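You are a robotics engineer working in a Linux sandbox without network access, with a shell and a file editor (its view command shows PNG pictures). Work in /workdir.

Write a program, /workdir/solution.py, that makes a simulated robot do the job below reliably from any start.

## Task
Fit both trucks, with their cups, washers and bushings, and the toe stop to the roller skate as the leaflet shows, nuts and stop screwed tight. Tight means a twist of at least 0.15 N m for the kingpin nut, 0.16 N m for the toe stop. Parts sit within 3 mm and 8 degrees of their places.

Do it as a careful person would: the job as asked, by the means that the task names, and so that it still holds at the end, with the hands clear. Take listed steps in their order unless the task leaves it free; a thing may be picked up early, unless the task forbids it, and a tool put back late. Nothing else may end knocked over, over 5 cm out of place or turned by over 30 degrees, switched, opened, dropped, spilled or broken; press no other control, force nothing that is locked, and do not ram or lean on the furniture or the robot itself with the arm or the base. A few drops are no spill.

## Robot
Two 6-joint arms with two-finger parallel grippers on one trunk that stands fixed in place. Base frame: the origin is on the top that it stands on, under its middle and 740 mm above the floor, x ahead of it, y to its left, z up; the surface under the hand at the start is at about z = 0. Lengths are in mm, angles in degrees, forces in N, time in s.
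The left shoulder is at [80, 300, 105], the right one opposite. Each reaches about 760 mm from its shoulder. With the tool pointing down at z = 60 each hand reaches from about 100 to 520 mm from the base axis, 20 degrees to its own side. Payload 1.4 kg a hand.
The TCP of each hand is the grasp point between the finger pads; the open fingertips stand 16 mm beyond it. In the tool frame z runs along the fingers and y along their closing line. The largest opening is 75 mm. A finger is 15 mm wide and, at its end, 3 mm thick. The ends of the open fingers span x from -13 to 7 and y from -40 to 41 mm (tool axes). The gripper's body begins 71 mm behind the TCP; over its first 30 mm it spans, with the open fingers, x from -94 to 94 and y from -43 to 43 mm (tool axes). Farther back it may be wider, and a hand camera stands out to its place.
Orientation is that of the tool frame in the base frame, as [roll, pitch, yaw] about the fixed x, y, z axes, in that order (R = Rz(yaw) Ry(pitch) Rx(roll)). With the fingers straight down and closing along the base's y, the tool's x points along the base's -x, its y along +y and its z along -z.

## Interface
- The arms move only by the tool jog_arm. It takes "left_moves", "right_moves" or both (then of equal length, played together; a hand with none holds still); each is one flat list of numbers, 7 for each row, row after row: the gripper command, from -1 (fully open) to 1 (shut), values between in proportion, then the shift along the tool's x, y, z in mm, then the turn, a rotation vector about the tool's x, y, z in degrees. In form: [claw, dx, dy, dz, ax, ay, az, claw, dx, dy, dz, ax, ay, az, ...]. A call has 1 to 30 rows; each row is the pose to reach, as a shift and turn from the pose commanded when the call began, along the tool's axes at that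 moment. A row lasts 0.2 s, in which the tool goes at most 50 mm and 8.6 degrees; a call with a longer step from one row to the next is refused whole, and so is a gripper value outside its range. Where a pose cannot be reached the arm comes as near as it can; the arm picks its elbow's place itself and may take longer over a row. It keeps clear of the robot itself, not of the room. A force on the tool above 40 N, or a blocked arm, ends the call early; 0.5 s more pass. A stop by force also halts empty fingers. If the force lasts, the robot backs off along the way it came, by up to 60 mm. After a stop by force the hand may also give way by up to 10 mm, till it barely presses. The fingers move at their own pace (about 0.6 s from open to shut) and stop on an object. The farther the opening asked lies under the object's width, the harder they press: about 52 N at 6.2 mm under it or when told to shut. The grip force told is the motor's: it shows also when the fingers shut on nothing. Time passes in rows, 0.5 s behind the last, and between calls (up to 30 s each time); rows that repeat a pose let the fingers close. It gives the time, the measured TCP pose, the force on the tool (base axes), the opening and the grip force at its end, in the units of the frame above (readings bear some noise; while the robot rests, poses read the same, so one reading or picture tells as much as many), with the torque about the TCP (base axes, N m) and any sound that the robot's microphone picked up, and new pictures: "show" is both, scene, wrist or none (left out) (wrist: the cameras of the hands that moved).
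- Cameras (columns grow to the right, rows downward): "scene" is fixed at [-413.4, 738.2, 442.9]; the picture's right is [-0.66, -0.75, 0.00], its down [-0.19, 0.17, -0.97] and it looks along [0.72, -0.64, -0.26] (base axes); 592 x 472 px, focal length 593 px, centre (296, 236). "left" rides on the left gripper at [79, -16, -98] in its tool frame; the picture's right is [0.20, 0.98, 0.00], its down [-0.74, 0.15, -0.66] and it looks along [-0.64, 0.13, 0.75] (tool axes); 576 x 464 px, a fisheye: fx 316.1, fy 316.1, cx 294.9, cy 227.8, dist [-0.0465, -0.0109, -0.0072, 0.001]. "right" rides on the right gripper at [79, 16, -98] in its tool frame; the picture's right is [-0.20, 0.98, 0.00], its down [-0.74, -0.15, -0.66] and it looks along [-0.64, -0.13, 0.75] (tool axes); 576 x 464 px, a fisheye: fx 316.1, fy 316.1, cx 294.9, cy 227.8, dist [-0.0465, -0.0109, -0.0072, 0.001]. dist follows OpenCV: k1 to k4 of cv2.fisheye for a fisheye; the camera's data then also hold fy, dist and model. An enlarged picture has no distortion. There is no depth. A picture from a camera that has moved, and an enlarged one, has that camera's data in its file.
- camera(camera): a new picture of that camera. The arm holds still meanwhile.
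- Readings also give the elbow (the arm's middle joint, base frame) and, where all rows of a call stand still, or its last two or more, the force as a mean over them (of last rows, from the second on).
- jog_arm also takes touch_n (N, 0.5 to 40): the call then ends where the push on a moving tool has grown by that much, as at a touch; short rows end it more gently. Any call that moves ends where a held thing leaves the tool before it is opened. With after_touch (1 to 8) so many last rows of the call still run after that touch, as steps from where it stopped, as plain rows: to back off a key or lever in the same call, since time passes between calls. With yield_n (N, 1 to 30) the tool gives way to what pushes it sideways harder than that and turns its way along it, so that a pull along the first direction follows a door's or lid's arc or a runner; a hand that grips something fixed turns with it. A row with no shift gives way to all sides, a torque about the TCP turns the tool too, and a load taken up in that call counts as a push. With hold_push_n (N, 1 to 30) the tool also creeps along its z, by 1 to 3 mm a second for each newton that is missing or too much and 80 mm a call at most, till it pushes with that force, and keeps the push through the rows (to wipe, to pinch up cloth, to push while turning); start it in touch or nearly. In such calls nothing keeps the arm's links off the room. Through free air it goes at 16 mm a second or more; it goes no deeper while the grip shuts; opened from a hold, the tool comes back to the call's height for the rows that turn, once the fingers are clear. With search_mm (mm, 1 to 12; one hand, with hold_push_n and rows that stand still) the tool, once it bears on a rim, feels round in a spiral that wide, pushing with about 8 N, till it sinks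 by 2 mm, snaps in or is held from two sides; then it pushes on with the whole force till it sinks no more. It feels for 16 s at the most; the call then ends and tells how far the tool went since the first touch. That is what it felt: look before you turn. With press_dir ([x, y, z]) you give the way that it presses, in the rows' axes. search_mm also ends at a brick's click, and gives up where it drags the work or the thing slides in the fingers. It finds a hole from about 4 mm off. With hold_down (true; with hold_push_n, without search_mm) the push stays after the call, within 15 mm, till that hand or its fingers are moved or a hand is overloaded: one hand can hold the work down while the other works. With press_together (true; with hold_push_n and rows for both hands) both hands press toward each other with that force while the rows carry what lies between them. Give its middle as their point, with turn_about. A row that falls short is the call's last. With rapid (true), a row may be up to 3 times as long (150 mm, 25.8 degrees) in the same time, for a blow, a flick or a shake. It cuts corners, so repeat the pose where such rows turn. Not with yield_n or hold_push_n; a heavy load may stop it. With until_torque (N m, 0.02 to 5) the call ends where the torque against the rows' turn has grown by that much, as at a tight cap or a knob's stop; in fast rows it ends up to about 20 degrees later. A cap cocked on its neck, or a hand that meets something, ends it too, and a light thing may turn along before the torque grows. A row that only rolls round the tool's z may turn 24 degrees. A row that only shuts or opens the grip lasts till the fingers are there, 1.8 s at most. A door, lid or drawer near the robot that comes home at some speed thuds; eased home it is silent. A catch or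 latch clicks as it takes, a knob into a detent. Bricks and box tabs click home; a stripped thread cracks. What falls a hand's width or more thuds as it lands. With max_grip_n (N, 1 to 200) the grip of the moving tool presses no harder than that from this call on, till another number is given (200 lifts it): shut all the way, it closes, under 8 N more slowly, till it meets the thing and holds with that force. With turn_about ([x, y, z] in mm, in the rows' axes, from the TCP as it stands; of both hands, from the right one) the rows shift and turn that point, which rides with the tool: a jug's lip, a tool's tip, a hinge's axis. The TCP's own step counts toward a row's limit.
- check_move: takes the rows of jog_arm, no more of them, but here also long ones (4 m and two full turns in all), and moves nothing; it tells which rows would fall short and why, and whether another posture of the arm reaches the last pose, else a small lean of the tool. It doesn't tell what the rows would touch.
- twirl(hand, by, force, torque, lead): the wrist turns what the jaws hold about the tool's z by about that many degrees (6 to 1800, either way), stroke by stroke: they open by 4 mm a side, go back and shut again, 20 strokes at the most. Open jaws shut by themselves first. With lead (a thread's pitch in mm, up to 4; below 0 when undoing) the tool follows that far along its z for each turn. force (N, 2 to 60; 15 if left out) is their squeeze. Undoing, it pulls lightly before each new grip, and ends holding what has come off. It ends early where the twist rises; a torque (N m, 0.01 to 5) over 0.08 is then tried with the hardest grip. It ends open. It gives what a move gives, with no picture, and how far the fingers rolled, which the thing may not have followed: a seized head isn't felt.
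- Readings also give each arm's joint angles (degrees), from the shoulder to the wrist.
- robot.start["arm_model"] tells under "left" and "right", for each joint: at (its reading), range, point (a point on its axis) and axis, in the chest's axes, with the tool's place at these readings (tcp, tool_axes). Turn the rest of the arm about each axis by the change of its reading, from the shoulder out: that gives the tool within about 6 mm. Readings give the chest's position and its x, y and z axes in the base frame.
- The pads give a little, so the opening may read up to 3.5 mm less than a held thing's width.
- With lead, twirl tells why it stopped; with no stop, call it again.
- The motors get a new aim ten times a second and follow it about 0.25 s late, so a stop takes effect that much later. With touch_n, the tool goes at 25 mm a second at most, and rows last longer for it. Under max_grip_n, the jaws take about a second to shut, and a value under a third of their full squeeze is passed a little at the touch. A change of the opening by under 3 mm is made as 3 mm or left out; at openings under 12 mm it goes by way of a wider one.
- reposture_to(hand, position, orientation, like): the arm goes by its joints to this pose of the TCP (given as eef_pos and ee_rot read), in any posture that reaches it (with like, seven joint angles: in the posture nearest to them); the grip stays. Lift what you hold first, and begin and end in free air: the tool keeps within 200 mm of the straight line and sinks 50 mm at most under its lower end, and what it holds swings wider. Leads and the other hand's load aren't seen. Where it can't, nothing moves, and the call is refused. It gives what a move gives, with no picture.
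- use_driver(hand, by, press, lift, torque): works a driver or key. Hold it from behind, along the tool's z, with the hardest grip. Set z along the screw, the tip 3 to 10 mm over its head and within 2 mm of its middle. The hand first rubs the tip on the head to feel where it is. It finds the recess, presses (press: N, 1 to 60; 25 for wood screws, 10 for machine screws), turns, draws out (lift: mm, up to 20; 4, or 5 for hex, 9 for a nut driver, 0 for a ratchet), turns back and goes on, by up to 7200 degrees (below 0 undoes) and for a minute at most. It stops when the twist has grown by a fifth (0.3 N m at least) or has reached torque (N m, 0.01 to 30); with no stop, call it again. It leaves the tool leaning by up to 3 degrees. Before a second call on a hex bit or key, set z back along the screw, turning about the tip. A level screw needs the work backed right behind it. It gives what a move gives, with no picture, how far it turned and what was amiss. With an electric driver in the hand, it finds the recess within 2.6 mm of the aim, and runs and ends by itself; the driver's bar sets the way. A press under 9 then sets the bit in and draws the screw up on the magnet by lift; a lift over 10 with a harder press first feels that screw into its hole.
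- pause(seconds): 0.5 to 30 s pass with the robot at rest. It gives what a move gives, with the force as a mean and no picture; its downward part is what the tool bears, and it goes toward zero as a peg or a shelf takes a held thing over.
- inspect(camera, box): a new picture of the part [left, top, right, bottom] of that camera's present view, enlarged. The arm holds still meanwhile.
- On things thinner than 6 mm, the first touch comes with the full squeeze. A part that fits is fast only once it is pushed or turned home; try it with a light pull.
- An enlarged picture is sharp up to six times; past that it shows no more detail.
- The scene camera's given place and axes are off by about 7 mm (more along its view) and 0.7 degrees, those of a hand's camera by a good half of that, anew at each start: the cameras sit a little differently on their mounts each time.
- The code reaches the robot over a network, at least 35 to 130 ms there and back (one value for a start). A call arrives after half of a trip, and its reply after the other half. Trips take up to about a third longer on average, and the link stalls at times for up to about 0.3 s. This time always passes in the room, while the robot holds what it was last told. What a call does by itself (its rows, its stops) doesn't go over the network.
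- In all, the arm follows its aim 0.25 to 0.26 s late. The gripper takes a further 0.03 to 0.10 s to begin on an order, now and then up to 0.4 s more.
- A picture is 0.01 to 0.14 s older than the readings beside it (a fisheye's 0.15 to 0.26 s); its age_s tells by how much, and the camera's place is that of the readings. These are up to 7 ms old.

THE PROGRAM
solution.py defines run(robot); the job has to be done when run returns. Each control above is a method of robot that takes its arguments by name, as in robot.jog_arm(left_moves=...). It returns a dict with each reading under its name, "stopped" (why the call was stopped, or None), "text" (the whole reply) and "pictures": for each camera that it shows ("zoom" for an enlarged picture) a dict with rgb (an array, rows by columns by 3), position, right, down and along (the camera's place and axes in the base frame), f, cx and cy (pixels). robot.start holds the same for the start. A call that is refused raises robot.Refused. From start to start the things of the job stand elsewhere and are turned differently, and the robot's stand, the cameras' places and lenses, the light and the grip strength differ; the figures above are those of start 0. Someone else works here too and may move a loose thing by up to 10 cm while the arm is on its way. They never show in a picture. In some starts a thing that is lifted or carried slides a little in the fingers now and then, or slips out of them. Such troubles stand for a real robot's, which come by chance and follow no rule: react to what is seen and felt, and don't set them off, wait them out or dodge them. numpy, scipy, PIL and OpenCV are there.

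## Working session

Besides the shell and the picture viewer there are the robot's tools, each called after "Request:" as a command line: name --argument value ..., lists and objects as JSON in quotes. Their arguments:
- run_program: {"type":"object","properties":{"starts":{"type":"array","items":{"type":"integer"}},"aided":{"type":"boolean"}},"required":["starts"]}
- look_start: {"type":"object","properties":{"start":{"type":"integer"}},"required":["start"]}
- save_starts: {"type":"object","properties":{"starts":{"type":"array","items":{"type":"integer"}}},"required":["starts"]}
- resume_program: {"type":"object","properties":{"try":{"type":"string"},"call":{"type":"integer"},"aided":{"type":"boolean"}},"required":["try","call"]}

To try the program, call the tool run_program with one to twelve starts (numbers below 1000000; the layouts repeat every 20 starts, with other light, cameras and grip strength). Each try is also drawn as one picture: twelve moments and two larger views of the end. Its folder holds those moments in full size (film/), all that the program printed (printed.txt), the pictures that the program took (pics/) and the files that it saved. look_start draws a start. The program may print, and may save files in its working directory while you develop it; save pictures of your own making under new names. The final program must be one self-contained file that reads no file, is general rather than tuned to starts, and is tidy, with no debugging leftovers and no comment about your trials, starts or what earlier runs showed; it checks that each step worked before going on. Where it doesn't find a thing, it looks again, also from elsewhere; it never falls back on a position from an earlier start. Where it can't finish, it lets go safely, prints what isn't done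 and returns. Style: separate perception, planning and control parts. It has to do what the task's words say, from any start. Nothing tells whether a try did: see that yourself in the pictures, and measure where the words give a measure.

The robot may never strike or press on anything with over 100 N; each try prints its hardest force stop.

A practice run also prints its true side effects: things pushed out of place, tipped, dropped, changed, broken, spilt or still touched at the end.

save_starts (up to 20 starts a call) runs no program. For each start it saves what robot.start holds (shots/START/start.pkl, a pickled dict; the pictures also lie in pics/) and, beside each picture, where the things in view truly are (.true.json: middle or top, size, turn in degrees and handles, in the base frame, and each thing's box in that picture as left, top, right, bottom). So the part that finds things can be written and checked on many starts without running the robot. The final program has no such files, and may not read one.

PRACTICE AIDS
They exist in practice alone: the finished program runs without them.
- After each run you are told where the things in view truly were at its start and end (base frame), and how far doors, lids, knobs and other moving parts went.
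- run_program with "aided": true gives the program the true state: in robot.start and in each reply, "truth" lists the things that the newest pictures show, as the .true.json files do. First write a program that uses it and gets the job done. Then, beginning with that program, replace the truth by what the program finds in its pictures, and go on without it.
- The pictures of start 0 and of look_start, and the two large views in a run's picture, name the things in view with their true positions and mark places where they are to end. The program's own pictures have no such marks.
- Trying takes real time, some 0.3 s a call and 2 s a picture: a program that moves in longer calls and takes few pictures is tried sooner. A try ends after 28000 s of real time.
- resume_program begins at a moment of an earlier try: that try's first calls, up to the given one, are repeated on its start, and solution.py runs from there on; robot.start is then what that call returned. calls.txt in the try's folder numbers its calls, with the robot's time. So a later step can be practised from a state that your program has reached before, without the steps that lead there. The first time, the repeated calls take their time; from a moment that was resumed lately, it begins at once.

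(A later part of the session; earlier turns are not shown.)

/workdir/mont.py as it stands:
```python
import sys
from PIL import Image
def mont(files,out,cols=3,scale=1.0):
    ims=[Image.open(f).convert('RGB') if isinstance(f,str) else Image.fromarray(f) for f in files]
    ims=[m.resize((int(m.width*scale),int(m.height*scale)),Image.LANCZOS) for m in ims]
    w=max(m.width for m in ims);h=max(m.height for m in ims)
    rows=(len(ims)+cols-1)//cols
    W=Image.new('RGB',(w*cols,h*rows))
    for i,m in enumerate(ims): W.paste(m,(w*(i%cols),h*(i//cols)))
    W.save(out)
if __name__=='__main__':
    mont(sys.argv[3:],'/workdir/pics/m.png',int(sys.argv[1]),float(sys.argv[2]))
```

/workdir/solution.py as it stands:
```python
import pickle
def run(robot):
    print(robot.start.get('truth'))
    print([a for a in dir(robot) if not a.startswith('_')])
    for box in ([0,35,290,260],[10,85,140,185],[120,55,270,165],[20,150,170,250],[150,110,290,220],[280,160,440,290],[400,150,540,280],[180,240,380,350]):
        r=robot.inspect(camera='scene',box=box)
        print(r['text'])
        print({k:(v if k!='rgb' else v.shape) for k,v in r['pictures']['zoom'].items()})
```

View /workdir/pics/m.png

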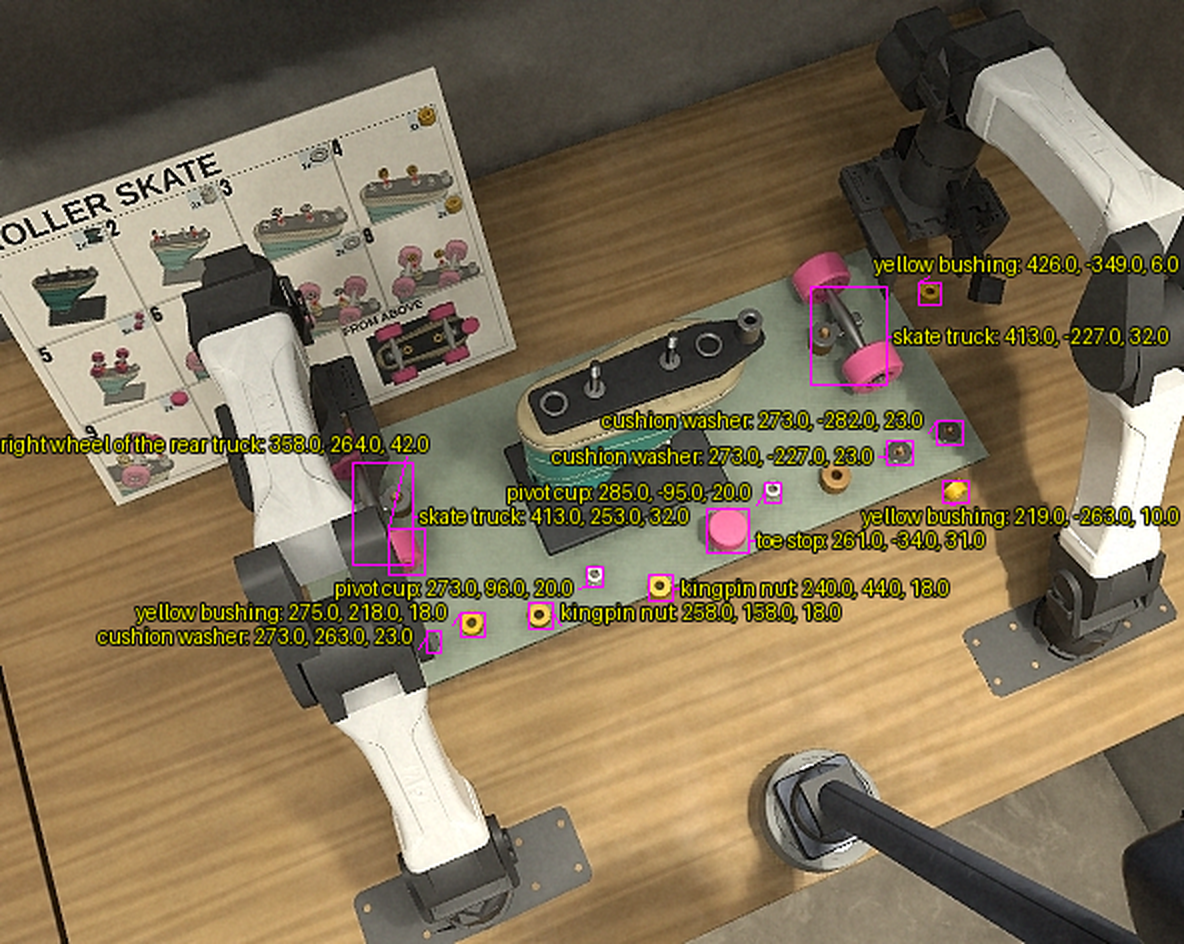

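View /workdir/pics/m2.png

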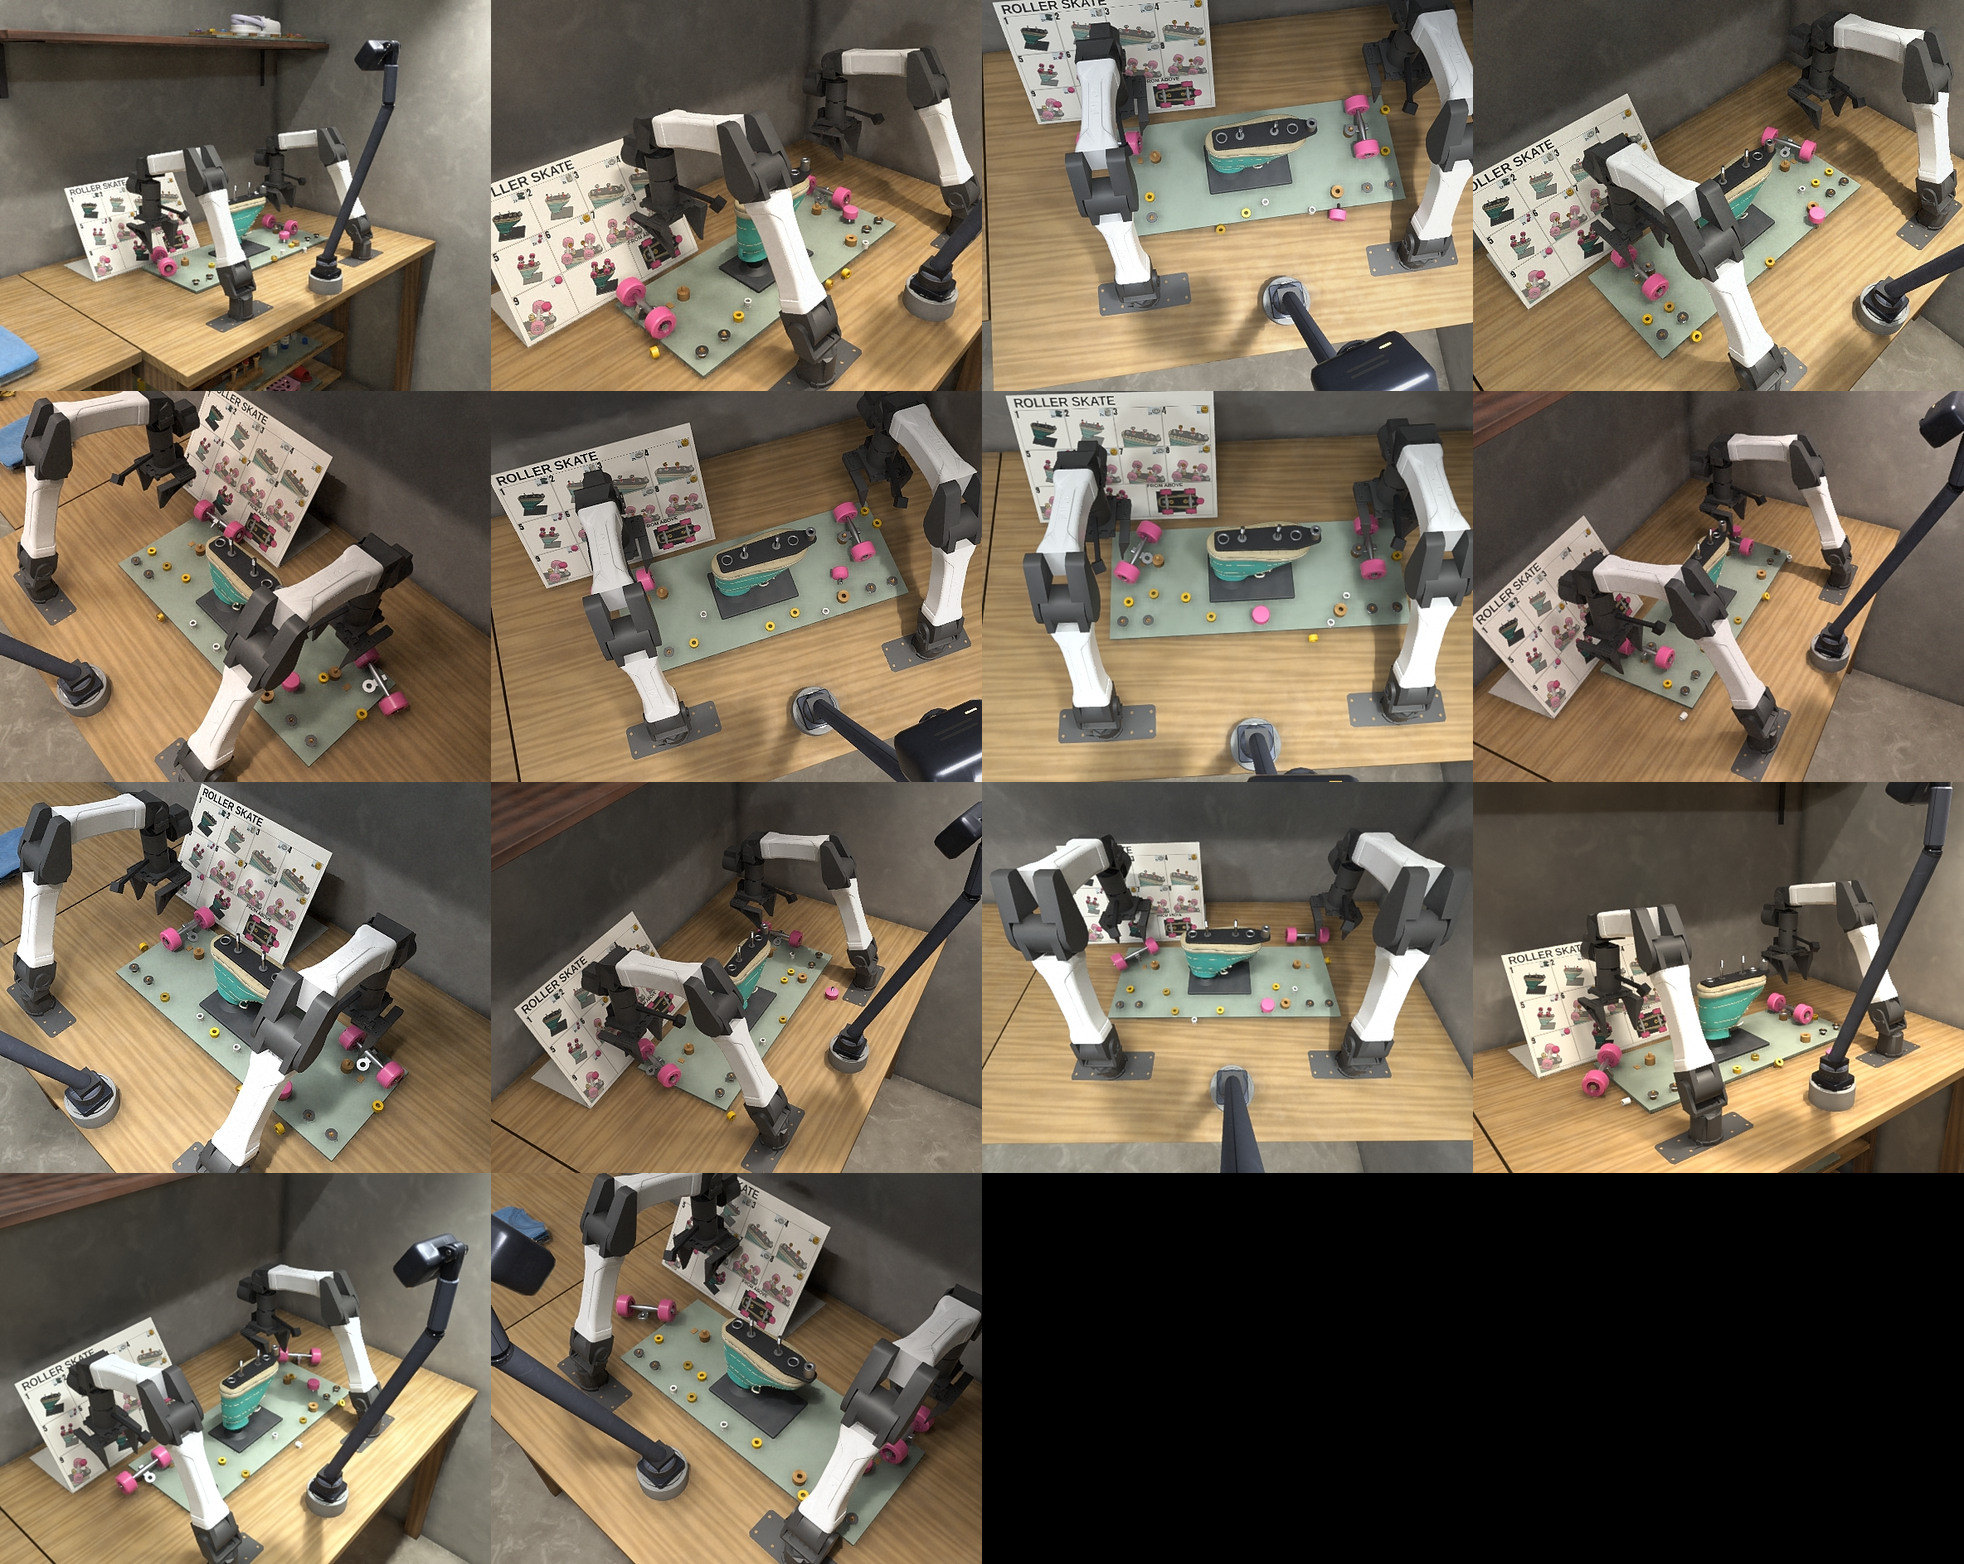

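```bash
cd /workdir && cat > t1.py <<'EOF'
import json,pickle,numpy as np
from scipy.spatial.transform import Rotation as Rot
np.set_printoptions(precision=2,suppress=True,linewidth=160)
def ray(c,u,v):
    d=np.array(c['along'])+np.array(c['right'])*(u-c['cx'])/c['f']+np.array(c['down'])*(v-c['cy'])/c['f']
    return np.array(c['position']),d/np.linalg.norm(d)
def tri(rs):
    A=0;b=0
    for o,d in rs:
        M=np.eye(3)-np.outer(d,d);A=A+M;b=b+M@o
    return np.linalg.solve(A,b)
c3=json.load(open('runs/002_start3/pics/006_zoom.json'));c0=json.load(open('shots/0/pics/000_scene.json'))
for a,b in (((202,126),(308,188)),((352,83),(335,184))):
    o,d=ray(c0,*b)
    p=tri([ray(c3,*a),(o+[50,-50,0],d)]);print(p)
for n,a,z in (('rs',(119,192),p[2]-40),('rk',(197,173),p[2]-43),('fk',(342,129),p[2]-43),('fs',(418,105),p[2]-40),('toe',(501,65),p[2]-20)):
    o,d=ray(c3,*a);print(n,o+d*(z-o[2])/d[2])
for s in (0,1,2,7):
  m=pickle.load(open(f'shots/{s}/start.pkl','rb'))['arm_model']
  for h in m:
    a=m[h];P=np.array(a['point']);A=np.array(a['axis']);q=np.array(a['at'])
    q0=np.array([0,0,0,90,0,90,0.])
    T=np.eye(4);out=[]
    for i in (0,1,3,4,5,6):
        out.append((T[:3,:3]@P[i]+T[:3,3]+[0,0,105.2],T[:3,:3]@A[i]))
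        R=Rot.from_rotvec(A[i]/np.linalg.norm(A[i])*np.radians(q0[i]-q[i])).as_matrix()
        M=np.eye(4);M[:3,:3]=R;M[:3,3]=P[i]-R@P[i];T=T@M
    if s==0:
        for p,x in out: print(h,p,x)
        print((T[:3,:3]@np.array(a['tool_axes']).T))
    print(s,h,out[-1][0],T[:3,:3]@a['tcp']+T[:3,3]+[0,0,105.2])
EOF
python3 t1.py
```

```text
[361.95   7.59 263.4 ]
[362.79 -58.8  262.66]
rs [356.24  39.11 222.66]
rk [356.01   3.71 219.66]
fk [357.15 -63.25 219.66]
fs [356.91 -98.   222.66]
toe [ 355.73 -132.58  242.66]
left [ 60.  300.   64.3] [ 0.  0. -1.]
left [ 80.   299.94 105.2 ] [0. 1. 0.]
left [ 79.96 299.97 369.17] [0. 1. 0.]
left [325.01 299.97 429.23] [0. 1. 0.]
left [398.95 299.94 468.69] [-0. -0.  1.]
left [434.24 300.02 429.17] [-1. -0. -0.]
[[ 0. -0.  1.]
 [ 0.  1.  0.]
 [-1.  0.  0.]]
0 left [434.24 300.02 429.17] [565.26 299.96 385.19]
right [  60.  -300.    64.3] [0. 0. 1.]
right [  80.   -299.94  105.2 ] [-0.  1.  0.]
right [  80.01 -300.    369.28] [-0.  1.  0.]
right [ 325.01 -300.    429.23] [-0.  1. -0.]
right [ 399.03 -299.96  468.65] [ 0. -0. -1.]
right [ 434.3  -299.99  429.19] [ 1.  0. -0.]
[[-0.  0.  1.]
 [-0.  1.  0.]
 [-1. -0. -0.]]
0 right [ 434.3  -299.99  429.19] [ 565.25 -299.96  385.21]
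1 left [434.33 299.98 429.26] [565.36 300.06 385.17]
1 right [ 434.32 -300.04  429.17] [ 565.29 -300.03  385.19]
2 left [434.31 299.98 429.24] [565.24 299.92 385.21]
2 right [ 434.24 -300.06  429.23] [ 565.24 -300.06  385.25]
7 left [434.33 300.02 429.26] [565.4  300.02 385.28]
7 right [ 434.38 -299.98  429.21] [ 565.35 -300.    385.21]
```

```bash
cd /workdir && cat > t2.py <<'EOF'
from PIL import Image
from mont import mont
import numpy as np
L=[]
for s,b in ((0,(268,170)),(5,(250,165)),(12,(270,130)),(14,(250,150)),(16,(240,145)),(19,(275,135))):
    L.append(np.array(Image.open(f'shots/{s}/pics/000_scene.png').crop((b[0],b[1],b[0]+130,b[1]+100)).resize((650,500),Image.BICUBIC)))
mont(L,'pics/m.png',3)
EOF
python3 t2.py
```

```text
(no output)
```

View /workdir/pics/m.png

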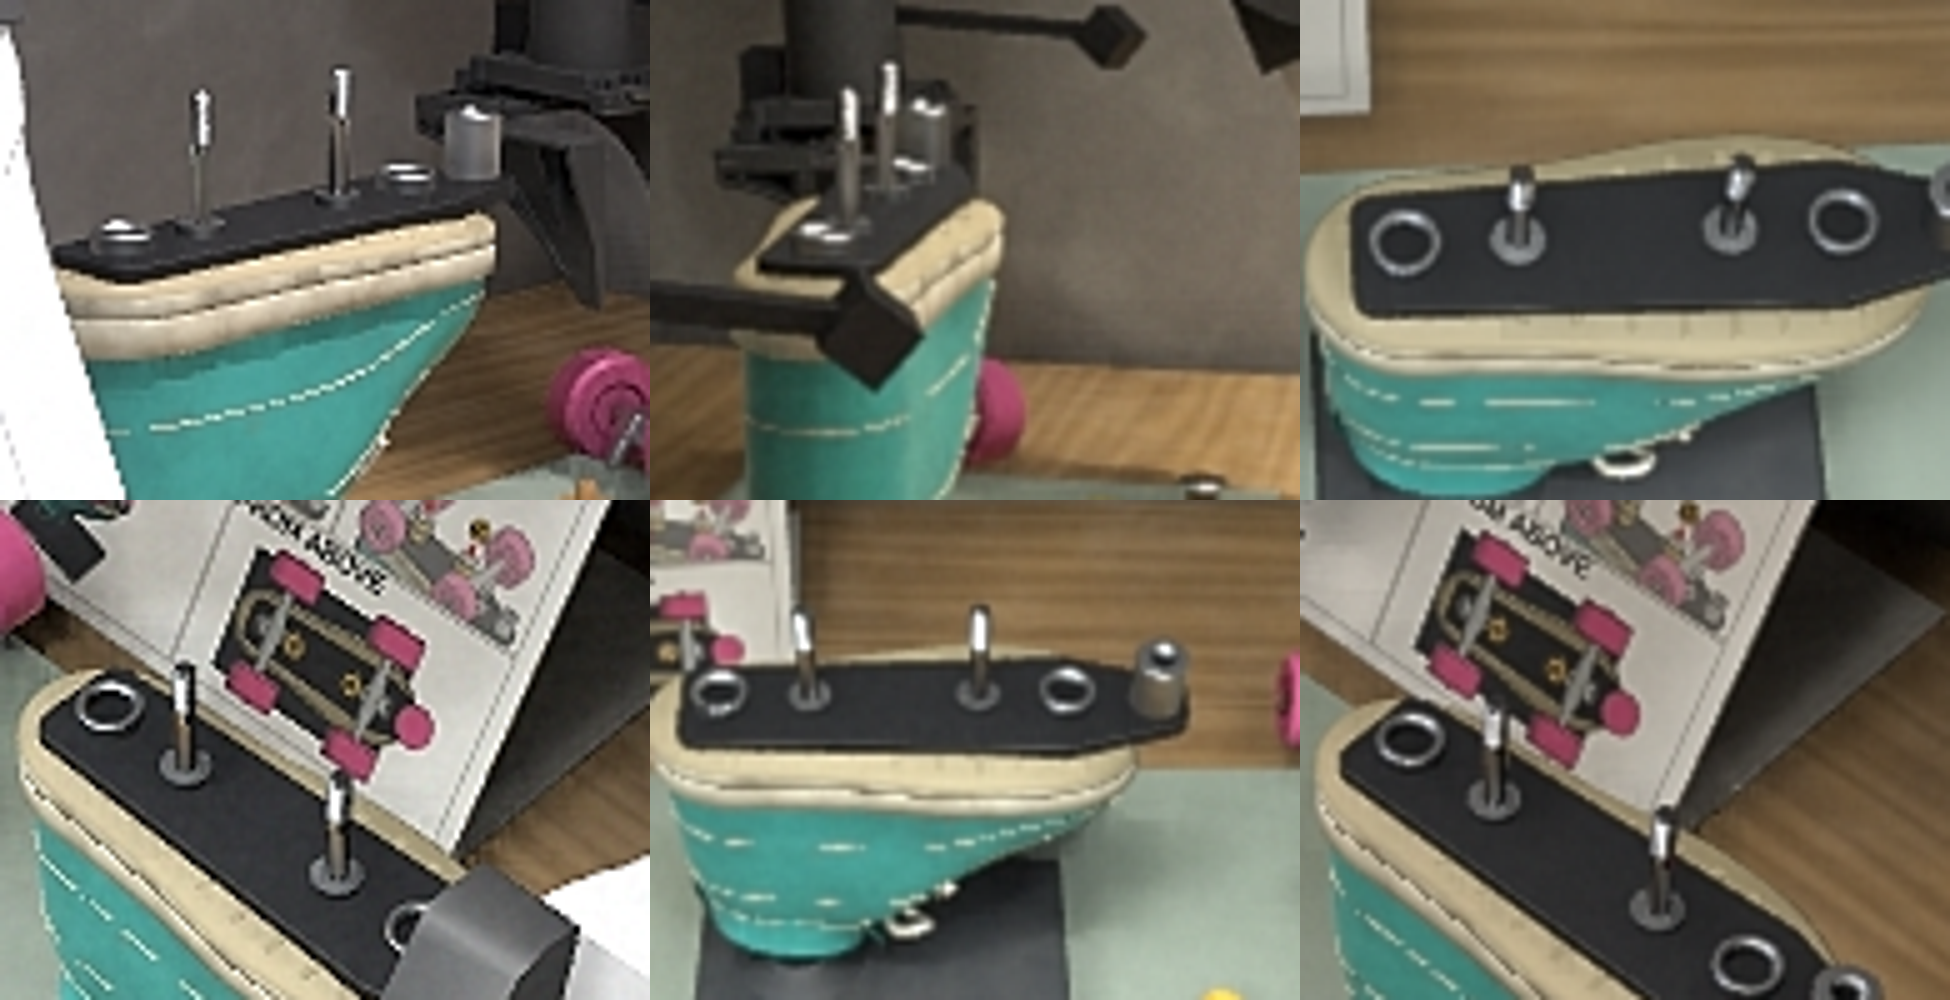

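```bash
cd /workdir && cat > t3.py <<'EOF'
exec(open('t1.py').read().split("c3=")[0])
B={0:((268,170),(0,0),(223,263)),5:((250,165),(650,0),(273,263)),12:((270,130),(1300,0),(273,213)),14:((250,150),(0,500),(273,163)),16:((240,145),(650,500),(223,263)),19:((275,135),(1300,500),(173,213))}
O={'rk_top':{0:(202,93),5:(848,90),12:(1522,173),14:(184,668),16:(803,608)},
'rk_base':{0:(200,224),12:(1518,241),14:(185,767),16:(810,694),19:(1495,798)},
'fk_top':{0:(341,70),5:(889,64),12:(1743,163),16:(980,607),19:(1665,812)},
'fk_base':{0:(339,196),12:(1730,231),14:(337,874),16:(978,694),19:(1657,909)},
'rs':{0:(121,234),12:(1405,243),14:(110,703),16:(719,690),19:(1410,738)},
'fs':{0:(407,174),12:(1843,221),16:(1068,689),19:(1747,964)},
'toe':{0:(473,113),16:(1162,658),19:(1846,990),5:(928,105)}}
for n,o in O.items():
    rs=[]
    for s,(u,v) in o.items():
        c=json.load(open(f'shots/{s}/pics/000_scene.json'));b,m,w=B[s]
        p,d=ray(c,b[0]+(u-m[0])/5,b[1]+(v-m[1])/5)
        rs.append((p+[223-w[0],263-w[1],0],d))
    X=tri(rs);print(n,X,[round(float(np.linalg.norm(np.cross(X-p,d))),1) for p,d in rs])
EOF
python3 t3.py
```

```text
rk_top [313.82  51.41 260.9 ] [8.7, 6.7, 5.7, 17.1, 7.7]
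rk_base [320.21  51.03 211.33] [6.3, 7.9, 19.5, 5.9, 14.3]
fk_top [318.81 -15.91 264.87] [5.7, 5.8, 9.3, 3.2, 9.8]
fk_base [319.23 -16.6  212.34] [6.0, 7.6, 18.0, 5.9, 13.2]
rs [320.91  87.35 213.11] [6.2, 7.9, 18.7, 5.6, 13.9]
fs [322.85 -51.78 217.94] [2.1, 10.8, 4.2, 8.1]
toe [320.43 -89.43 240.71] [6.6, 2.4, 6.4, 7.7]
```

```bash
mkdir -p /workdir/dev && cd /workdir && cat > dev/base0.py <<'EOF'
import numpy as np, pickle, time, os
from scipy.spatial.transform import Rotation as Rot
np.set_printoptions(precision=2,suppress=True,linewidth=160)
def rot(v): return Rot.from_rotvec(np.radians(v)).as_matrix()
def rvec(R): return np.degrees(Rot.from_matrix(R).as_rotvec())
def pose(R,p):
    T=np.eye(4);T[:3,:3]=R;T[:3,3]=p;return T
def inv(T): return pose(T[:3,:3].T,-T[:3,:3].T@T[:3,3])
R0=np.array([[0,0,1.],[0,1,0],[-1,0,0]])
SG={'left':1,'right':-1}
def fk(h,q):
    s=SG[h]
    T=pose(rot([0,0,-s*q[0]]),[60,300*s,105.2])@pose(rot([0,q[1],0]),[20,0,0])@pose(rot([0,q[2]-90,0]),[0,0,264])@pose(rot([0,q[3],0]),[245,0,60])@pose(rot([0,0,s*(q[4]-90)]),[74,0,0])@pose(rot([-s*q[5],0,0]),[0,0,0])@pose(R0,[166.25,0,-44])
    return T
def ik(h,T):
    s=SG[h];R=T[:3,:3];W=T[:3,3]-166.25*R[:,2]-44*R[:,0]-[60,300*s,105.2]
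    a=np.degrees(np.arctan2(W[1],W[0]));Rl=rot([0,0,-a])@R;z=Rl[:,2]
    yaw=np.degrees(np.arcsin(z[1]));th=np.degrees(np.arctan2(-z[2],z[0]))
    r=np.hypot(W[0],W[1])-20-74*np.cos(np.radians(th));hh=W[2]+74*np.sin(np.radians(th))
    d=np.hypot(r,hh);L=np.hypot(245,60)
    c=(264**2+d*d-L*L)/(2*264*d)
    if abs(c)>1: return None
    q2=np.degrees(np.arctan2(r,hh)-np.arccos(c))
    e=np.array([r-264*np.sin(np.radians(q2)),hh-264*np.cos(np.radians(q2))])
    phi=np.degrees(np.arctan2(60,245)-np.arctan2(e[1],e[0]))
    M=(rot([0,th,0])@rot([0,0,yaw])).T@Rl@R0.T
    q=np.array([-s*a,q2,phi-q2+90,th-phi,90+s*yaw,-s*np.degrees(np.arctan2(M[2,1],M[1,1]))])
    if (q<[-148,-88,2,-88,2,-118]).any() or (q>[173,118,175,88,178,118]).any(): return None
    return q
def tool(p,az,tilt,roll=0):
    return pose(rot([0,0,az])@rot([0,90-tilt,0])@R0@rot([0,0,roll]),p)
class B:
    def __init__(s,robot):
        s.r=robot;s.log=[];s.last=robot.start;s.n=0
        s.cmd={h:s.meas(h) for h in SG}
        s.rec('start',{},robot.start)
    def rec(s,name,kw,r):
        s.log.append(dict(n=s.n,name=name,kw=kw,cmd={h:s.cmd[h].copy() for h in SG},r={k:v for k,v in r.items() if k!='pictures'},pics={c:{k:v for k,v in p.items() if k!='rgb'} for c,p in (r.get('pictures') or {}).items()}))
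    def call(s,name,**kw):
        s.n+=1
        r=getattr(s.r,name)(**kw)
        if 'left_eef_pos' in r: s.last=r
        s.rec(name,kw,r);return r
    def meas(s,h): return pose(Rot.from_euler('xyz',s.last[h+'_ee_rot'],degrees=True).as_matrix(),s.last[h+'_eef_pos'])
    def q(s,h): return np.delete(np.array(s.last[h+'_joint angles']),2)
    def rows(s,h,Ts,claw,**kw):
        r=None
        for i in range(0,len(Ts),30):
            Ti=inv(s.cmd[h]);rows=[]
            for T in Ts[i:i+30]:
                D=Ti@T;rows+=[float(claw)]+[float(v) for v in D[:3,3]]+[float(v) for v in rvec(D[:3,:3])]
            s.cmd[h]=T.copy()
            r=s.call('jog_arm',**{h+'_moves':rows},**kw)
            if r['stopped']: print('STOP',s.n,r['stopped'],r['text'][-300:]);break
        return r
    def goq(s,h,q1,claw=-1,hold=1,**kw):
        q0=ik(h,s.cmd[h]);n=1
        while True:
            Ts=[s.cmd[h]]+[fk(h,q0+(q1-q0)*(0.5-0.5*np.cos(np.pi*(i+1)/n))) for i in range(n)]
            if all(np.linalg.norm(a[:3,3]-b[:3,3])<40 and np.linalg.norm(rvec(a[:3,:3].T@b[:3,:3]))<8 for a,b in zip(Ts,Ts[1:])): break
            n+=1
        return s.rows(h,Ts[1:]+[Ts[-1]]*hold,claw,**kw)
    def go(s,h,T,claw=-1,**kw):
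        q=ik(h,T)
        if q is None: print('unreachable',T[:3,3]);return
        return s.goq(h,q,claw,**kw)
    def save(s): pickle.dump(s.log,open('log.pkl','wb'))
EOF
cat > t4.py <<'EOF'
import sys;sys.path.insert(0,'dev')
from base0 import *
d=pickle.load(open('shots/0/start.pkl','rb'))
for h in SG:
    q=np.delete(np.array(d['arm_model'][h]['at']),2);T=fk(h,q);print(T[:3,3],d[h+'_eef_pos'],ik(h,T)-q)
for r in (280,330,380,430,480,530):
  for z in (225,260,290):
    print(r,z,end=': ')
    for tilt in (15,20,25,30,35,45,60,90):
        ok=[az for az in range(0,181,5) if ik('left',tool([60+r,300,z],az,tilt)) is not None]
        print(f'{tilt}:{(ok[0],ok[-1]) if ok else None}',end=' ')
    print()
EOF
python3 t4.py
cat dev/base0.py > solution.py; cat >> solution.py <<'EOF'
def run(robot):
    print(os.getcwd())
    b=B(robot)
    t=time.time()
    r=b.rows('left',[b.cmd['left']],-1);print(r['text']);print(r.keys())
    print(b.call('check_move',left_moves=[-1,0,0,-300,0,0,0])['text'])
    print(b.call('check_move',left_moves=[-1,0,0,-30,0,0,0]))
    for h in SG:
        s=SG[h]
        for T in (tool([300,300*s,170],0,0),tool([200,280*s,170],-20*s,0),tool([200,220*s,300],-40*s,30),tool([320,90*s,320],-40*s,30)):
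            r=b.go(h,T);print(h,b.q(h)-ik(h,T),b.meas(h)[:3,3]-T[:3,3],b.meas(h)[:3,3]-fk(h,b.q(h))[:3,3],r[h+'_ft_force'],time.time()-t)
            r=b.call('camera',camera=h)
        if h=='left':
            b.go(h,tool([370,51,300],-40,30));b.call('camera',camera=h);r=b.call('inspect',camera=h,box=[150,0,438,232]);print(r['text'],r.keys())
            b.call('inspect',camera='scene',box=[150,30,450,270])
            b.go(h,tool([370,51,300],-40,30),claw=1,hold=4);b.call('camera',camera=h);b.call('inspect',camera=h,box=[220,140,364,256])
            b.go(h,tool([250,200,300],-40,30),claw=-1)
    print(time.time()-t)
    b.save()
EOF
```

```text
[397.42 296.53 110.76] [397.4, 296.3, 110.7] [ 0. -0.  0.  0.  0.  0.]
[ 396.19 -296.94  119.08] [396.1, -297.0, 118.7] [-0.  0.  0. -0.  0. -0.]
280 225: 15:(0, 35) 20:(0, 50) 25:(0, 55) 30:(0, 60) 35:(0, 60) 45:(0, 65) 60:(0, 60) 90:(0, 50) 
280 260: 15:None 20:(0, 5) 25:(0, 35) 30:(0, 45) 35:(0, 50) 45:(0, 55) 60:(0, 55) 90:(0, 50) 
280 290: 15:None 20:None 25:None 30:(0, 25) 35:(0, 35) 45:(0, 50) 60:(0, 55) 90:(0, 50) 
330 225: 15:(0, 25) 20:(0, 45) 25:(0, 55) 30:(0, 60) 35:(0, 65) 45:(0, 65) 60:(0, 65) 90:(0, 55) 
330 260: 15:None 20:None 25:(0, 30) 30:(0, 45) 35:(0, 50) 45:(0, 60) 60:(0, 60) 90:(0, 55) 
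330 290: 15:None 20:None 25:None 30:(0, 25) 35:(0, 40) 45:(0, 50) 60:(0, 55) 90:(0, 55) 
380 225: 15:None 20:(0, 30) 25:(0, 50) 30:(0, 55) 35:(0, 60) 45:(0, 65) 60:(0, 65) 90:(0, 60) 
380 260: 15:None 20:None 25:(0, 15) 30:(0, 40) 35:(0, 45) 45:(0, 55) 60:(0, 65) 90:(0, 60) 
380 290: 15:None 20:None 25:None 30:(0, 5) 35:(0, 30) 45:(0, 50) 60:(0, 60) 90:(0, 60) 
430 225: 15:None 20:None 25:(0, 30) 30:(0, 45) 35:(0, 50) 45:(0, 60) 60:(0, 65) 90:(0, 65) 
430 260: 15:None 20:None 25:None 30:(0, 15) 35:(0, 35) 45:(0, 50) 60:(0, 60) 90:(0, 65) 
430 290: 15:None 20:None 25:None 30:None 35:(0, 10) 45:(0, 45) 60:(0, 55) 90:(0, 65) 
480 225: 15:None 20:None 25:None 30:(0, 5) 35:(0, 35) 45:(0, 55) 60:(0, 65) 90:(0, 65) 
480 260: 15:None 20:None 25:None 30:None 35:None 45:(0, 40) 60:(0, 60) 90:(0, 65) 
480 290: 15:None 20:None 25:None 30:None 35:None 45:(0, 25) 60:(0, 50) 90:(0, 65) 
530 225: 15:None 20:None 25:None 30:None 35:None 45:(0, 35) 60:(0, 55) 90:(0, 65) 
530 260: 15:None 20:None 25:None 30:None 35:None 45:(0, 10) 60:(0, 50) 90:(0, 65) 
530 290: 15:None 20:None 25:None 30:None 35:None 45:None 60:(0, 40) 90:(0, 65) 
```

Request:
run_program --starts '[5]' --aided true

```text
start 5: the program crashed; ended at 3 s after 5 calls; force stops 0; side effects: none; picture: runs/004_start5/film.png
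truly, at the start (base frame, mm): pivot cup middle [266.0, 78.0, 20.0], turned -90.0 degrees; cushion washer middle [273.0, 263.0, 23.0], turned -90.0 degrees; yellow bushing middle [334.0, 298.0, 18.0], turned -128.0 degrees; skate truck middle [409.0, 305.0, 26.0], turned 60.0 degrees; yellow bushing middle [294.0, 375.0, 6.0], turned 139.0 degrees; cushion washer middle [273.0, 318.0, 23.0], turned -90.0 degrees; pivot cup middle [254.0, 195.0, 20.0], turned -130.0 degrees; cushion washer middle [273.0, -227.0, 23.0], turned -90.0 degrees; yellow bushing middle [240.0, -94.0, 18.0], turned -68.0 degrees; skate truck middle [422.0, -315.0, 22.0], turned -33.0 degrees; yellow bushing middle [313.0, -224.0, 18.0], turned -103.0 degrees; cushion washer middle [273.0, -282.0, 23.0], turned -90.0 degrees; kingpin nut middle [305.0, 159.0, 18.0], turned -52.0 degrees; kingpin nut middle [321.0, 209.0, 18.0], turned -153.0 degrees; toe stop middle [252.0, 2.0, 31.0], turned 65.0 degrees; right wheel of the rear truck middle [364.0, 337.0, 39.0], turned to -7.5 degrees (shut 0.0, open 360.0)
truly, at the end (base frame, mm): pivot cup middle [266.0, 78.0, 20.0], turned -90.0 degrees; cushion washer middle [273.0, 263.0, 23.0], turned -90.0 degrees; yellow bushing middle [334.0, 298.0, 18.0], turned -128.0 degrees; skate truck middle [409.0, 305.0, 26.0], turned 60.0 degrees; yellow bushing middle [294.0, 375.0, 6.0], turned 139.0 degrees; cushion washer middle [273.0, 318.0, 23.0], turned -90.0 degrees; pivot cup middle [254.0, 195.0, 20.0], turned -130.0 degrees; cushion washer middle [273.0, -227.0, 23.0], turned -90.0 degrees; yellow bushing middle [240.0, -94.0, 18.0], turned -68.0 degrees; skate truck middle [422.0, -315.0, 22.0], turned -33.0 degrees; yellow bushing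 middle [313.0, -224.0, 18.0], turned -103.0 degrees; cushion washer middle [273.0, -282.0, 23.0], turned -90.0 degrees; kingpin nut middle [305.0, 159.0, 18.0], turned -52.0 degrees; kingpin nut middle [321.0, 209.0, 18.0], turned -153.0 degrees; toe stop middle [252.0, 2.0, 31.0], turned 65.0 degrees; right wheel of the front truck middle [456.0, -273.0, 40.0], turned to 2.6 degrees (shut 0.0, open 360.0)
truly, parts that move: right wheel of the rear truck turns from 0 (shut) to 360 (open) degrees: -7.5 at the start, -7.5 to -7.5 on the way, -7.5 at the end; right wheel of the front truck turns from 0 (shut) to 360 (open) degrees: 2.6 at the start, 2.6 to 2.6 on the way, 2.6 at the end
0], 'size': [53.0, 77.0, 35.0], 'yaw': 60.0, 'tilt': 26, 'foot_top_z': [-2.0, 53.0]}, {'name': 'yellow bushing', 'centre': [294.0, 375.0, 6.0], 'size': [21.0, 21.0, 12.0], 'yaw': 139.0, 'tilt': 180, 'foot_top_z': [0.0, 12.0]}, {'name': 'cushion washer', 'centre': [273.0, 318.0, 23.0], 'size': [24.0, 24.0, 2.0], 'yaw': -90.0, 'tilt': 0, 'foot_top_z': [22.0, 25.0]}, {'name': 'pivot cup', 'centre': [254.0, 195.0, 20.0], 'size': [15.0, 15.0, 16.0], 'yaw': -130.0, 'tilt': 0, 'foot_top_z': [12.0, 28.0]}, {'name': 'cushion washer', 'centre': [273.0, -227.0, 23.0], 'size': [24.0, 24.0, 2.0], 'yaw': -90.0, 'tilt': 0, 'foot_top_z': [22.0, 25.0]}, {'name': 'yellow bushing', 'centre': [240.0, -94.0, 18.0], 'size': [21.0, 21.0, 12.0], 'yaw': -68.0, 'tilt': 0, 'foot_top_z': [12.0, 24.0]}, {'name': 'skate truck', 'centre': [422.0, -315.0, 22.0], 'size': [53.0, 77.0, 35.0], 'yaw': -33.0, 'tilt': 19, 'foot_top_z': [-7.0, 51.0]}, {'name': 'yellow bushing', 'centre': [313.0, -224.0, 18.0], 'size': [21.0, 21.0, 12.0], 'yaw': -103.0, 'tilt': 0, 'foot_top_z': [12.0, 24.0]}, {'name': 'cushion washer', 'centre':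 [273.0, -282.0, 23.0], 'size': [24.0, 24.0, 2.0], 'yaw': -90.0, 'tilt': 0, 'foot_top_z': [22.0, 25.0]}, {'name': 'kingpin nut', 'centre': [305.0, 159.0, 18.0], 'size': [22.0, 22.0, 11.0], 'yaw': -52.0, 'tilt': 0, 'foot_top_z': [12.0, 23.0]}, {'name': 'kingpin nut', 'centre': [321.0, 209.0, 18.0], 'size': [22.0, 22.0, 11.0], 'yaw': -153.0, 'tilt': 0, 'foot_top_z': [12.0, 23.0]}, {'name': 'toe stop', 'centre': [252.0, 2.0, 31.0], 'size': [38.0, 38.0, 38.0], 'yaw': 65.0, 'tilt': 0, 'foot_top_z': [12.0, 50.0]}, {'name': 'right wheel of the rear truck', 'centre': [364.0, 337.0, 39.0], 'moves': 'turns', 'axis': [-0.87, 0.5, 0.0], 'pivot': [364.0, 337.0, 39.0], 'now': -7.5, 'shut_open': [0.0, 360.0]}], 'pictures': {}}
left [ 0.2   0.4  -0.29 -0.41 -0.1   0.2 ] [ 3.1 -1.4 -0.9] [-0.07 -0.11 -0.1 ] [0.3, -0.5, 0.3] 2.2151355743408203
unreachable [200. 280. 170.]
Traceback (most recent call last):
  File "solution.py", line 78, in run
    r=b.go(h,T);print(h,b.q(h)-ik(h,T),b.meas(h)[:3,3]-T[:3,3],b.meas(h)[:3,3]-fk(h,b.q(h))[:3,3],r[h+'_ft_force'],time.time()-t)
                        ~~~~~~^~~~~~~~
TypeError: unsupported operand type(s) for -: 'float' and 'NoneType'
```

```bash
cd /workdir && cut -c1-700 runs/004_start5/printed.txt | head -30
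sed -i 's/tool(\[200,280\*s,170\],-20\*s,0)/tool([200,280*s,170],-20*s,8)/; s/tool(\[200,220\*s,300\],-40\*s,30),tool(\[320,90\*s,320\],-40\*s,30)/tool([200,220*s,300],-40*s,40),tool([320,90*s,320],-40*s,40)/; s/-40,30)/-40,40)/g; s/print(b.call(.check_move.,left_moves=\[-1,0,0,-30,0,0,0\]))/print(b.call("check_move",left_moves=[-1,0,0,-30,0,0,0])["text"])/' solution.py; tail -22 solution.py | head -3; python3 - <<'EOF'
import sys;sys.path.insert(0,'/workdir/dev')
from base0 import *
s=1
for T in (tool([200,280*s,170],-20*s,8),tool([200,220*s,300],-40*s,40),tool([320,90*s,320],-40*s,40),tool([370,51,300],-40,40),tool([250,200,300],-40,40)): print(ik('left',T))
EOF
```

```text
/workdir/runs/004_start5
time_s: 0.8
left_eef_pos: [396.7, 296.3, 109.3]
left_ee_rot: [-179.8, -1.6, 179.9]
left_ft_force: [-1.0, 0.8, -0.7]
left_mean force: [-0.27, 0.14, 0.11]
left_wrist_torque: [0.02, 0.03, 0.0]
left_finger_gap: 75.0
left_grasp_force: 0.0
left_joint angles: [0.5, 25.8, 0.0, 76.6, 79.1, 89.8, 0.4]
left_elbow: [195.1, 298.9, 342.9]
right_eef_pos: [397.5, -296.5, 117.1]
right_ee_rot: [179.7, -2.1, -179.9]
right_ft_force: [-0.5, 0.1, -0.4]
right_mean force: [0.15, 0.26, -0.05]
right_wrist_torque: [-0.01, 0.0, 0.0]
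right_finger_gap: 75.0
right_grasp_force: 0.1
right_joint angles: [0.4, 26.7, 0.0, 73.7, 81.7, 89.7, 0.4]
right_elbow: [198.9, -299.1, 341.0]
left joints allow a turn about the tool's z of: [120.0, -120.0]
chest position: [0.0, 0.0, 105.0]
chest axes: [[1.0, 0.0, 0.0], [0.0, 1.0, 0.0], [0.0, 0.0, 1.0]]
dict_keys(['stopped', 'text', 'time_s', 'left_eef_pos', 'left_ee_rot', 'left_ft_force', 'left_mean force', 'left_wrist_torque', 'left_finger_gap', 'left_grasp_force', 'left_joint angles', 'left_elbow', 'right_eef_pos', 'right_ee_rot', 'right_ft_force', 'right_mean force', 'right_wrist_torque', 'right_finger_gap', 'right_grasp_force', 'right_joint angles', 'right_elbow', "left joints allow a turn about the tool's z of", 'chest position', 'chest axes', 'truth', 'pictures'])
left hand would fall short: row 1 (row 1: joint 4 at its end (1 is at the shoulder); short by 264.0 mm and 0.0 degrees; no clear posture reaches the last pose from here)
{'stopped': None, 'text': 'every row is in reach', 'every row is in reach': '', 'truth': [{'name': 'pivot cup', 'centre': [266.0, 78.0, 20.0], 'size': [15.0, 15.0, 16.0], 'yaw': -90.0, 'tilt': 0, 'foot_top_z': [12.0, 28.0]}, {'name': 'cushion washer', 'centre': [273.0, 263.0, 23.0], 'size': [24.0, 24.0, 2.0], 'yaw': -90.0, 'tilt': 0, 'foot_top_z': [22.0, 25.0]}, {'name': 'yellow bushing', 'centre': [334.0, 298.0, 18.0], 'size': [21.0, 21.0, 12.0], 'yaw': -128.0, 'tilt': 0, 'foot_top_z': [12.0, 24.0]}, {'name': 'skate truck', 'centre': [409.0, 305.0, 26.0], 'size': [53.0, 77.0, 35.0], 'yaw': 60.0, 'tilt': 26, 'foot_top_z': [-2.0, 53.0]}, {'name': 'yellow bushing', 'centre': [294.0, 375.0, 6.0
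left [ 0.2   0.4  -0.29 -0.41 -0.1   0.2 ] [ 3.1 -1.4 -0.9] [-0.07 -0.11 -0.1 ] [0.3, -0.5, 0.3] 2.2151355743408203
unreachable [200. 280. 170.]
Traceback (most recent call last):
[  9.62 -24.9  112.69  84.34  88.56 -10.28]
[ 21.44 -33.21  88.97  85.75  78.2  -14.42]
[38.63  0.25 63.22 76.54 89.12 -1.05]
[38.5  11.59 56.1  72.32 89.03 -1.15]
[ 21.58 -24.6   86.51  79.57  78.28 -14.31]
```

Request:
run_program --starts '[5]' --aided true

```text
start 5: the program ran to its end; ended at 24 s after 27 calls; force stops 0; side effects: none; picture: runs/005_start5/film.png
truly, at the start (base frame, mm): pivot cup middle [266.0, 78.0, 20.0], turned -90.0 degrees; cushion washer middle [273.0, 263.0, 23.0], turned -90.0 degrees; yellow bushing middle [334.0, 298.0, 18.0], turned -128.0 degrees; skate truck middle [409.0, 305.0, 26.0], turned 60.0 degrees; yellow bushing middle [294.0, 375.0, 6.0], turned 139.0 degrees; cushion washer middle [273.0, 318.0, 23.0], turned -90.0 degrees; pivot cup middle [254.0, 195.0, 20.0], turned -130.0 degrees; cushion washer middle [273.0, -227.0, 23.0], turned -90.0 degrees; yellow bushing middle [240.0, -94.0, 18.0], turned -68.0 degrees; skate truck middle [422.0, -315.0, 22.0], turned -33.0 degrees; yellow bushing middle [313.0, -224.0, 18.0], turned -103.0 degrees; cushion washer middle [273.0, -282.0, 23.0], turned -90.0 degrees; kingpin nut middle [305.0, 159.0, 18.0], turned -52.0 degrees; kingpin nut middle [321.0, 209.0, 18.0], turned -153.0 degrees; toe stop middle [252.0, 2.0, 31.0], turned 65.0 degrees; right wheel of the rear truck middle [364.0, 337.0, 39.0], turned to -7.5 degrees (shut 0.0, open 360.0)
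truly, at the end (base frame, mm): pivot cup middle [266.0, 78.0, 20.0], turned -90.0 degrees; cushion washer middle [273.0, 263.0, 23.0], turned -90.0 degrees; yellow bushing middle [334.0, 298.0, 18.0], turned -128.0 degrees; skate truck middle [409.0, 305.0, 26.0], turned 60.0 degrees; yellow bushing middle [294.0, 375.0, 6.0], turned 139.0 degrees; cushion washer middle [273.0, 318.0, 23.0], turned -90.0 degrees; pivot cup middle [254.0, 195.0, 20.0], turned -130.0 degrees; cushion washer middle [273.0, -227.0, 23.0], turned -90.0 degrees; yellow bushing middle [240.0, -94.0, 18.0], turned -68.0 degrees; skate truck middle [422.0, -315.0, 22.0], turned -33.0 degrees; yellow bushing middle [313.0, -224.0, 18.0], turned -103.0 degrees; cushion washer middle [273.0, -282.0, 23.0], turned -90.0 degrees; kingpin nut middle [305.0, 159.0, 18.0], turned -52.0 degrees; kingpin nut middle [321.0, 209.0, 18.0], turned -153.0 degrees; toe stop middle [252.0, 2.0, 31.0], turned 65.0 degrees; roller skate middle [368.0, 16.0, 132.0], turned -90.0 degrees
truly, parts that move: right wheel of the rear truck turns from 0 (shut) to 360 (open) degrees: -7.5 at the start, -7.5 to -7.5 on the way, -7.5 at the end; right wheel of the front truck turns from 0 (shut) to 360 (open) degrees: 2.6 at the start, 2.6 to 2.6 on the way, 2.6 at the end; left wheel of the front truck turns from 0 (shut) to 360 (open) degrees: 3.9 at the start, 3.9 to 3.9 on the way, 3.9 at the end
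.9]
left_ft_force: [-1.0, 0.8, -0.7]
left_mean force: [-0.27, 0.14, 0.11]
left_wrist_torque: [0.02, 0.03, 0.0]
left_finger_gap: 75.0
left_grasp_force: 0.0
left_joint angles: [0.5, 25.8, 0.0, 76.6, 79.1, 89.8, 0.4]
left_elbow: [195.1, 298.9, 342.9]
right_eef_pos: [397.5, -296.5, 117.1]
right_ee_rot: [179.7, -2.1, -179.9]
right_ft_force: [-0.5, 0.1, -0.4]
right_mean force: [0.15, 0.26, -0.05]
right_wrist_torque: [-0.01, 0.0, 0.0]
right_finger_gap: 75.0
right_grasp_force: 0.1
right_joint angles: [0.4, 26.7, 0.0, 73.7, 81.7, 89.7, 0.4]
right_elbow: [198.9, -299.1, 341.0]
left joints allow a turn about the tool's z of: [120.0, -120.0]
chest position: [0.0, 0.0, 105.0]
chest axes: [[1.0, 0.0, 0.0], [0.0, 1.0, 0.0], [0.0, 0.0, 1.0]]
dict_keys(['stopped', 'text', 'time_s', 'left_eef_pos', 'left_ee_rot', 'left_ft_force', 'left_mean force', 'left_wrist_torque', 'left_finger_gap', 'left_grasp_force', 'left_joint angles', 'left_elbow', 'right_eef_pos', 'right_ee_rot', 'right_ft_force', 'right_mean force', 'right_wrist_torque', 'right_finger_gap', 'right_grasp_force', 'right_joint angles', 'right_elbow', "left joints allow a turn about the tool's z of", 'chest position', 'chest axes', 'truth', 'pictures'])
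left hand would fall short: row 1 (row 1: joint 4 at its end (1 is at the shoulder); short by 264.0 mm and 0.0 degrees; no clear posture reaches the last pose from here)
every row is in reach
left [ 0.3   0.9  -0.59 -0.01 -0.1   0.1 ] [ 3.  -1.7 -1.4] [-0.1  -0.06 -0.03] [1.7, -0.7, 1.1] 2.264733076095581
left [-0.62  0.2   0.01 -0.14  0.04 -0.32] [ 0.8  1.8 -0.8] [-0.3   0.07 -0.32] [-0.6, -0.4, -0.3] 4.525918006896973
left [-0.14  0.41 -0.07  0.05 -0.1   0.12] [ 1.1 -0.3 -1.1] [-0.08  0.12 -0.34] [-0.3, 0.1, -0.8] 7.111679553985596
left [ 0.07 -0.25  0.18  0.16  0.08 -0.05] [-1.7  0.9  0. ] [-0.32 -0.02 -0.02] [0.1, 0.4, -1.7] 9.779780626296997
1.37 times; it has an f, cx and cy of its own dict_keys(['stopped', 'text', '1.37 times; it has an f, cx and cy of its own', 'truth', 'pictures'])
right [-0.1   0.6  -0.59  0.19 -0.1  -0.1 ] [ 1.8 -0.4 -0.2] [-0.13 -0.19 -0.16] [0.9, -0.1, -0.5] 19.75011420249939
right [-0.32  0.   -0.19  0.46  0.14 -0.32] [-0.9 -1.6  0.7] [ 0.2   0.03 -0.17] [1.1, 0.3, 0.0] 21.87694025039673
right [ 0.46  0.01  0.53 -0.25  0.5   0.32] [ 0.4  0.3 -2.4] [-0.12  0.03 -0.05] [-0.2, 0.0, 0.5] 24.411128997802734
right [-0.03  0.05 -0.02  0.56 -0.12 -0.15] [-1.3 -1.4 -1.6] [ 0.19 -0.3  -0.25] [-0.8, -0.9, -0.9] 27.316283464431763
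28.2800772190094
```

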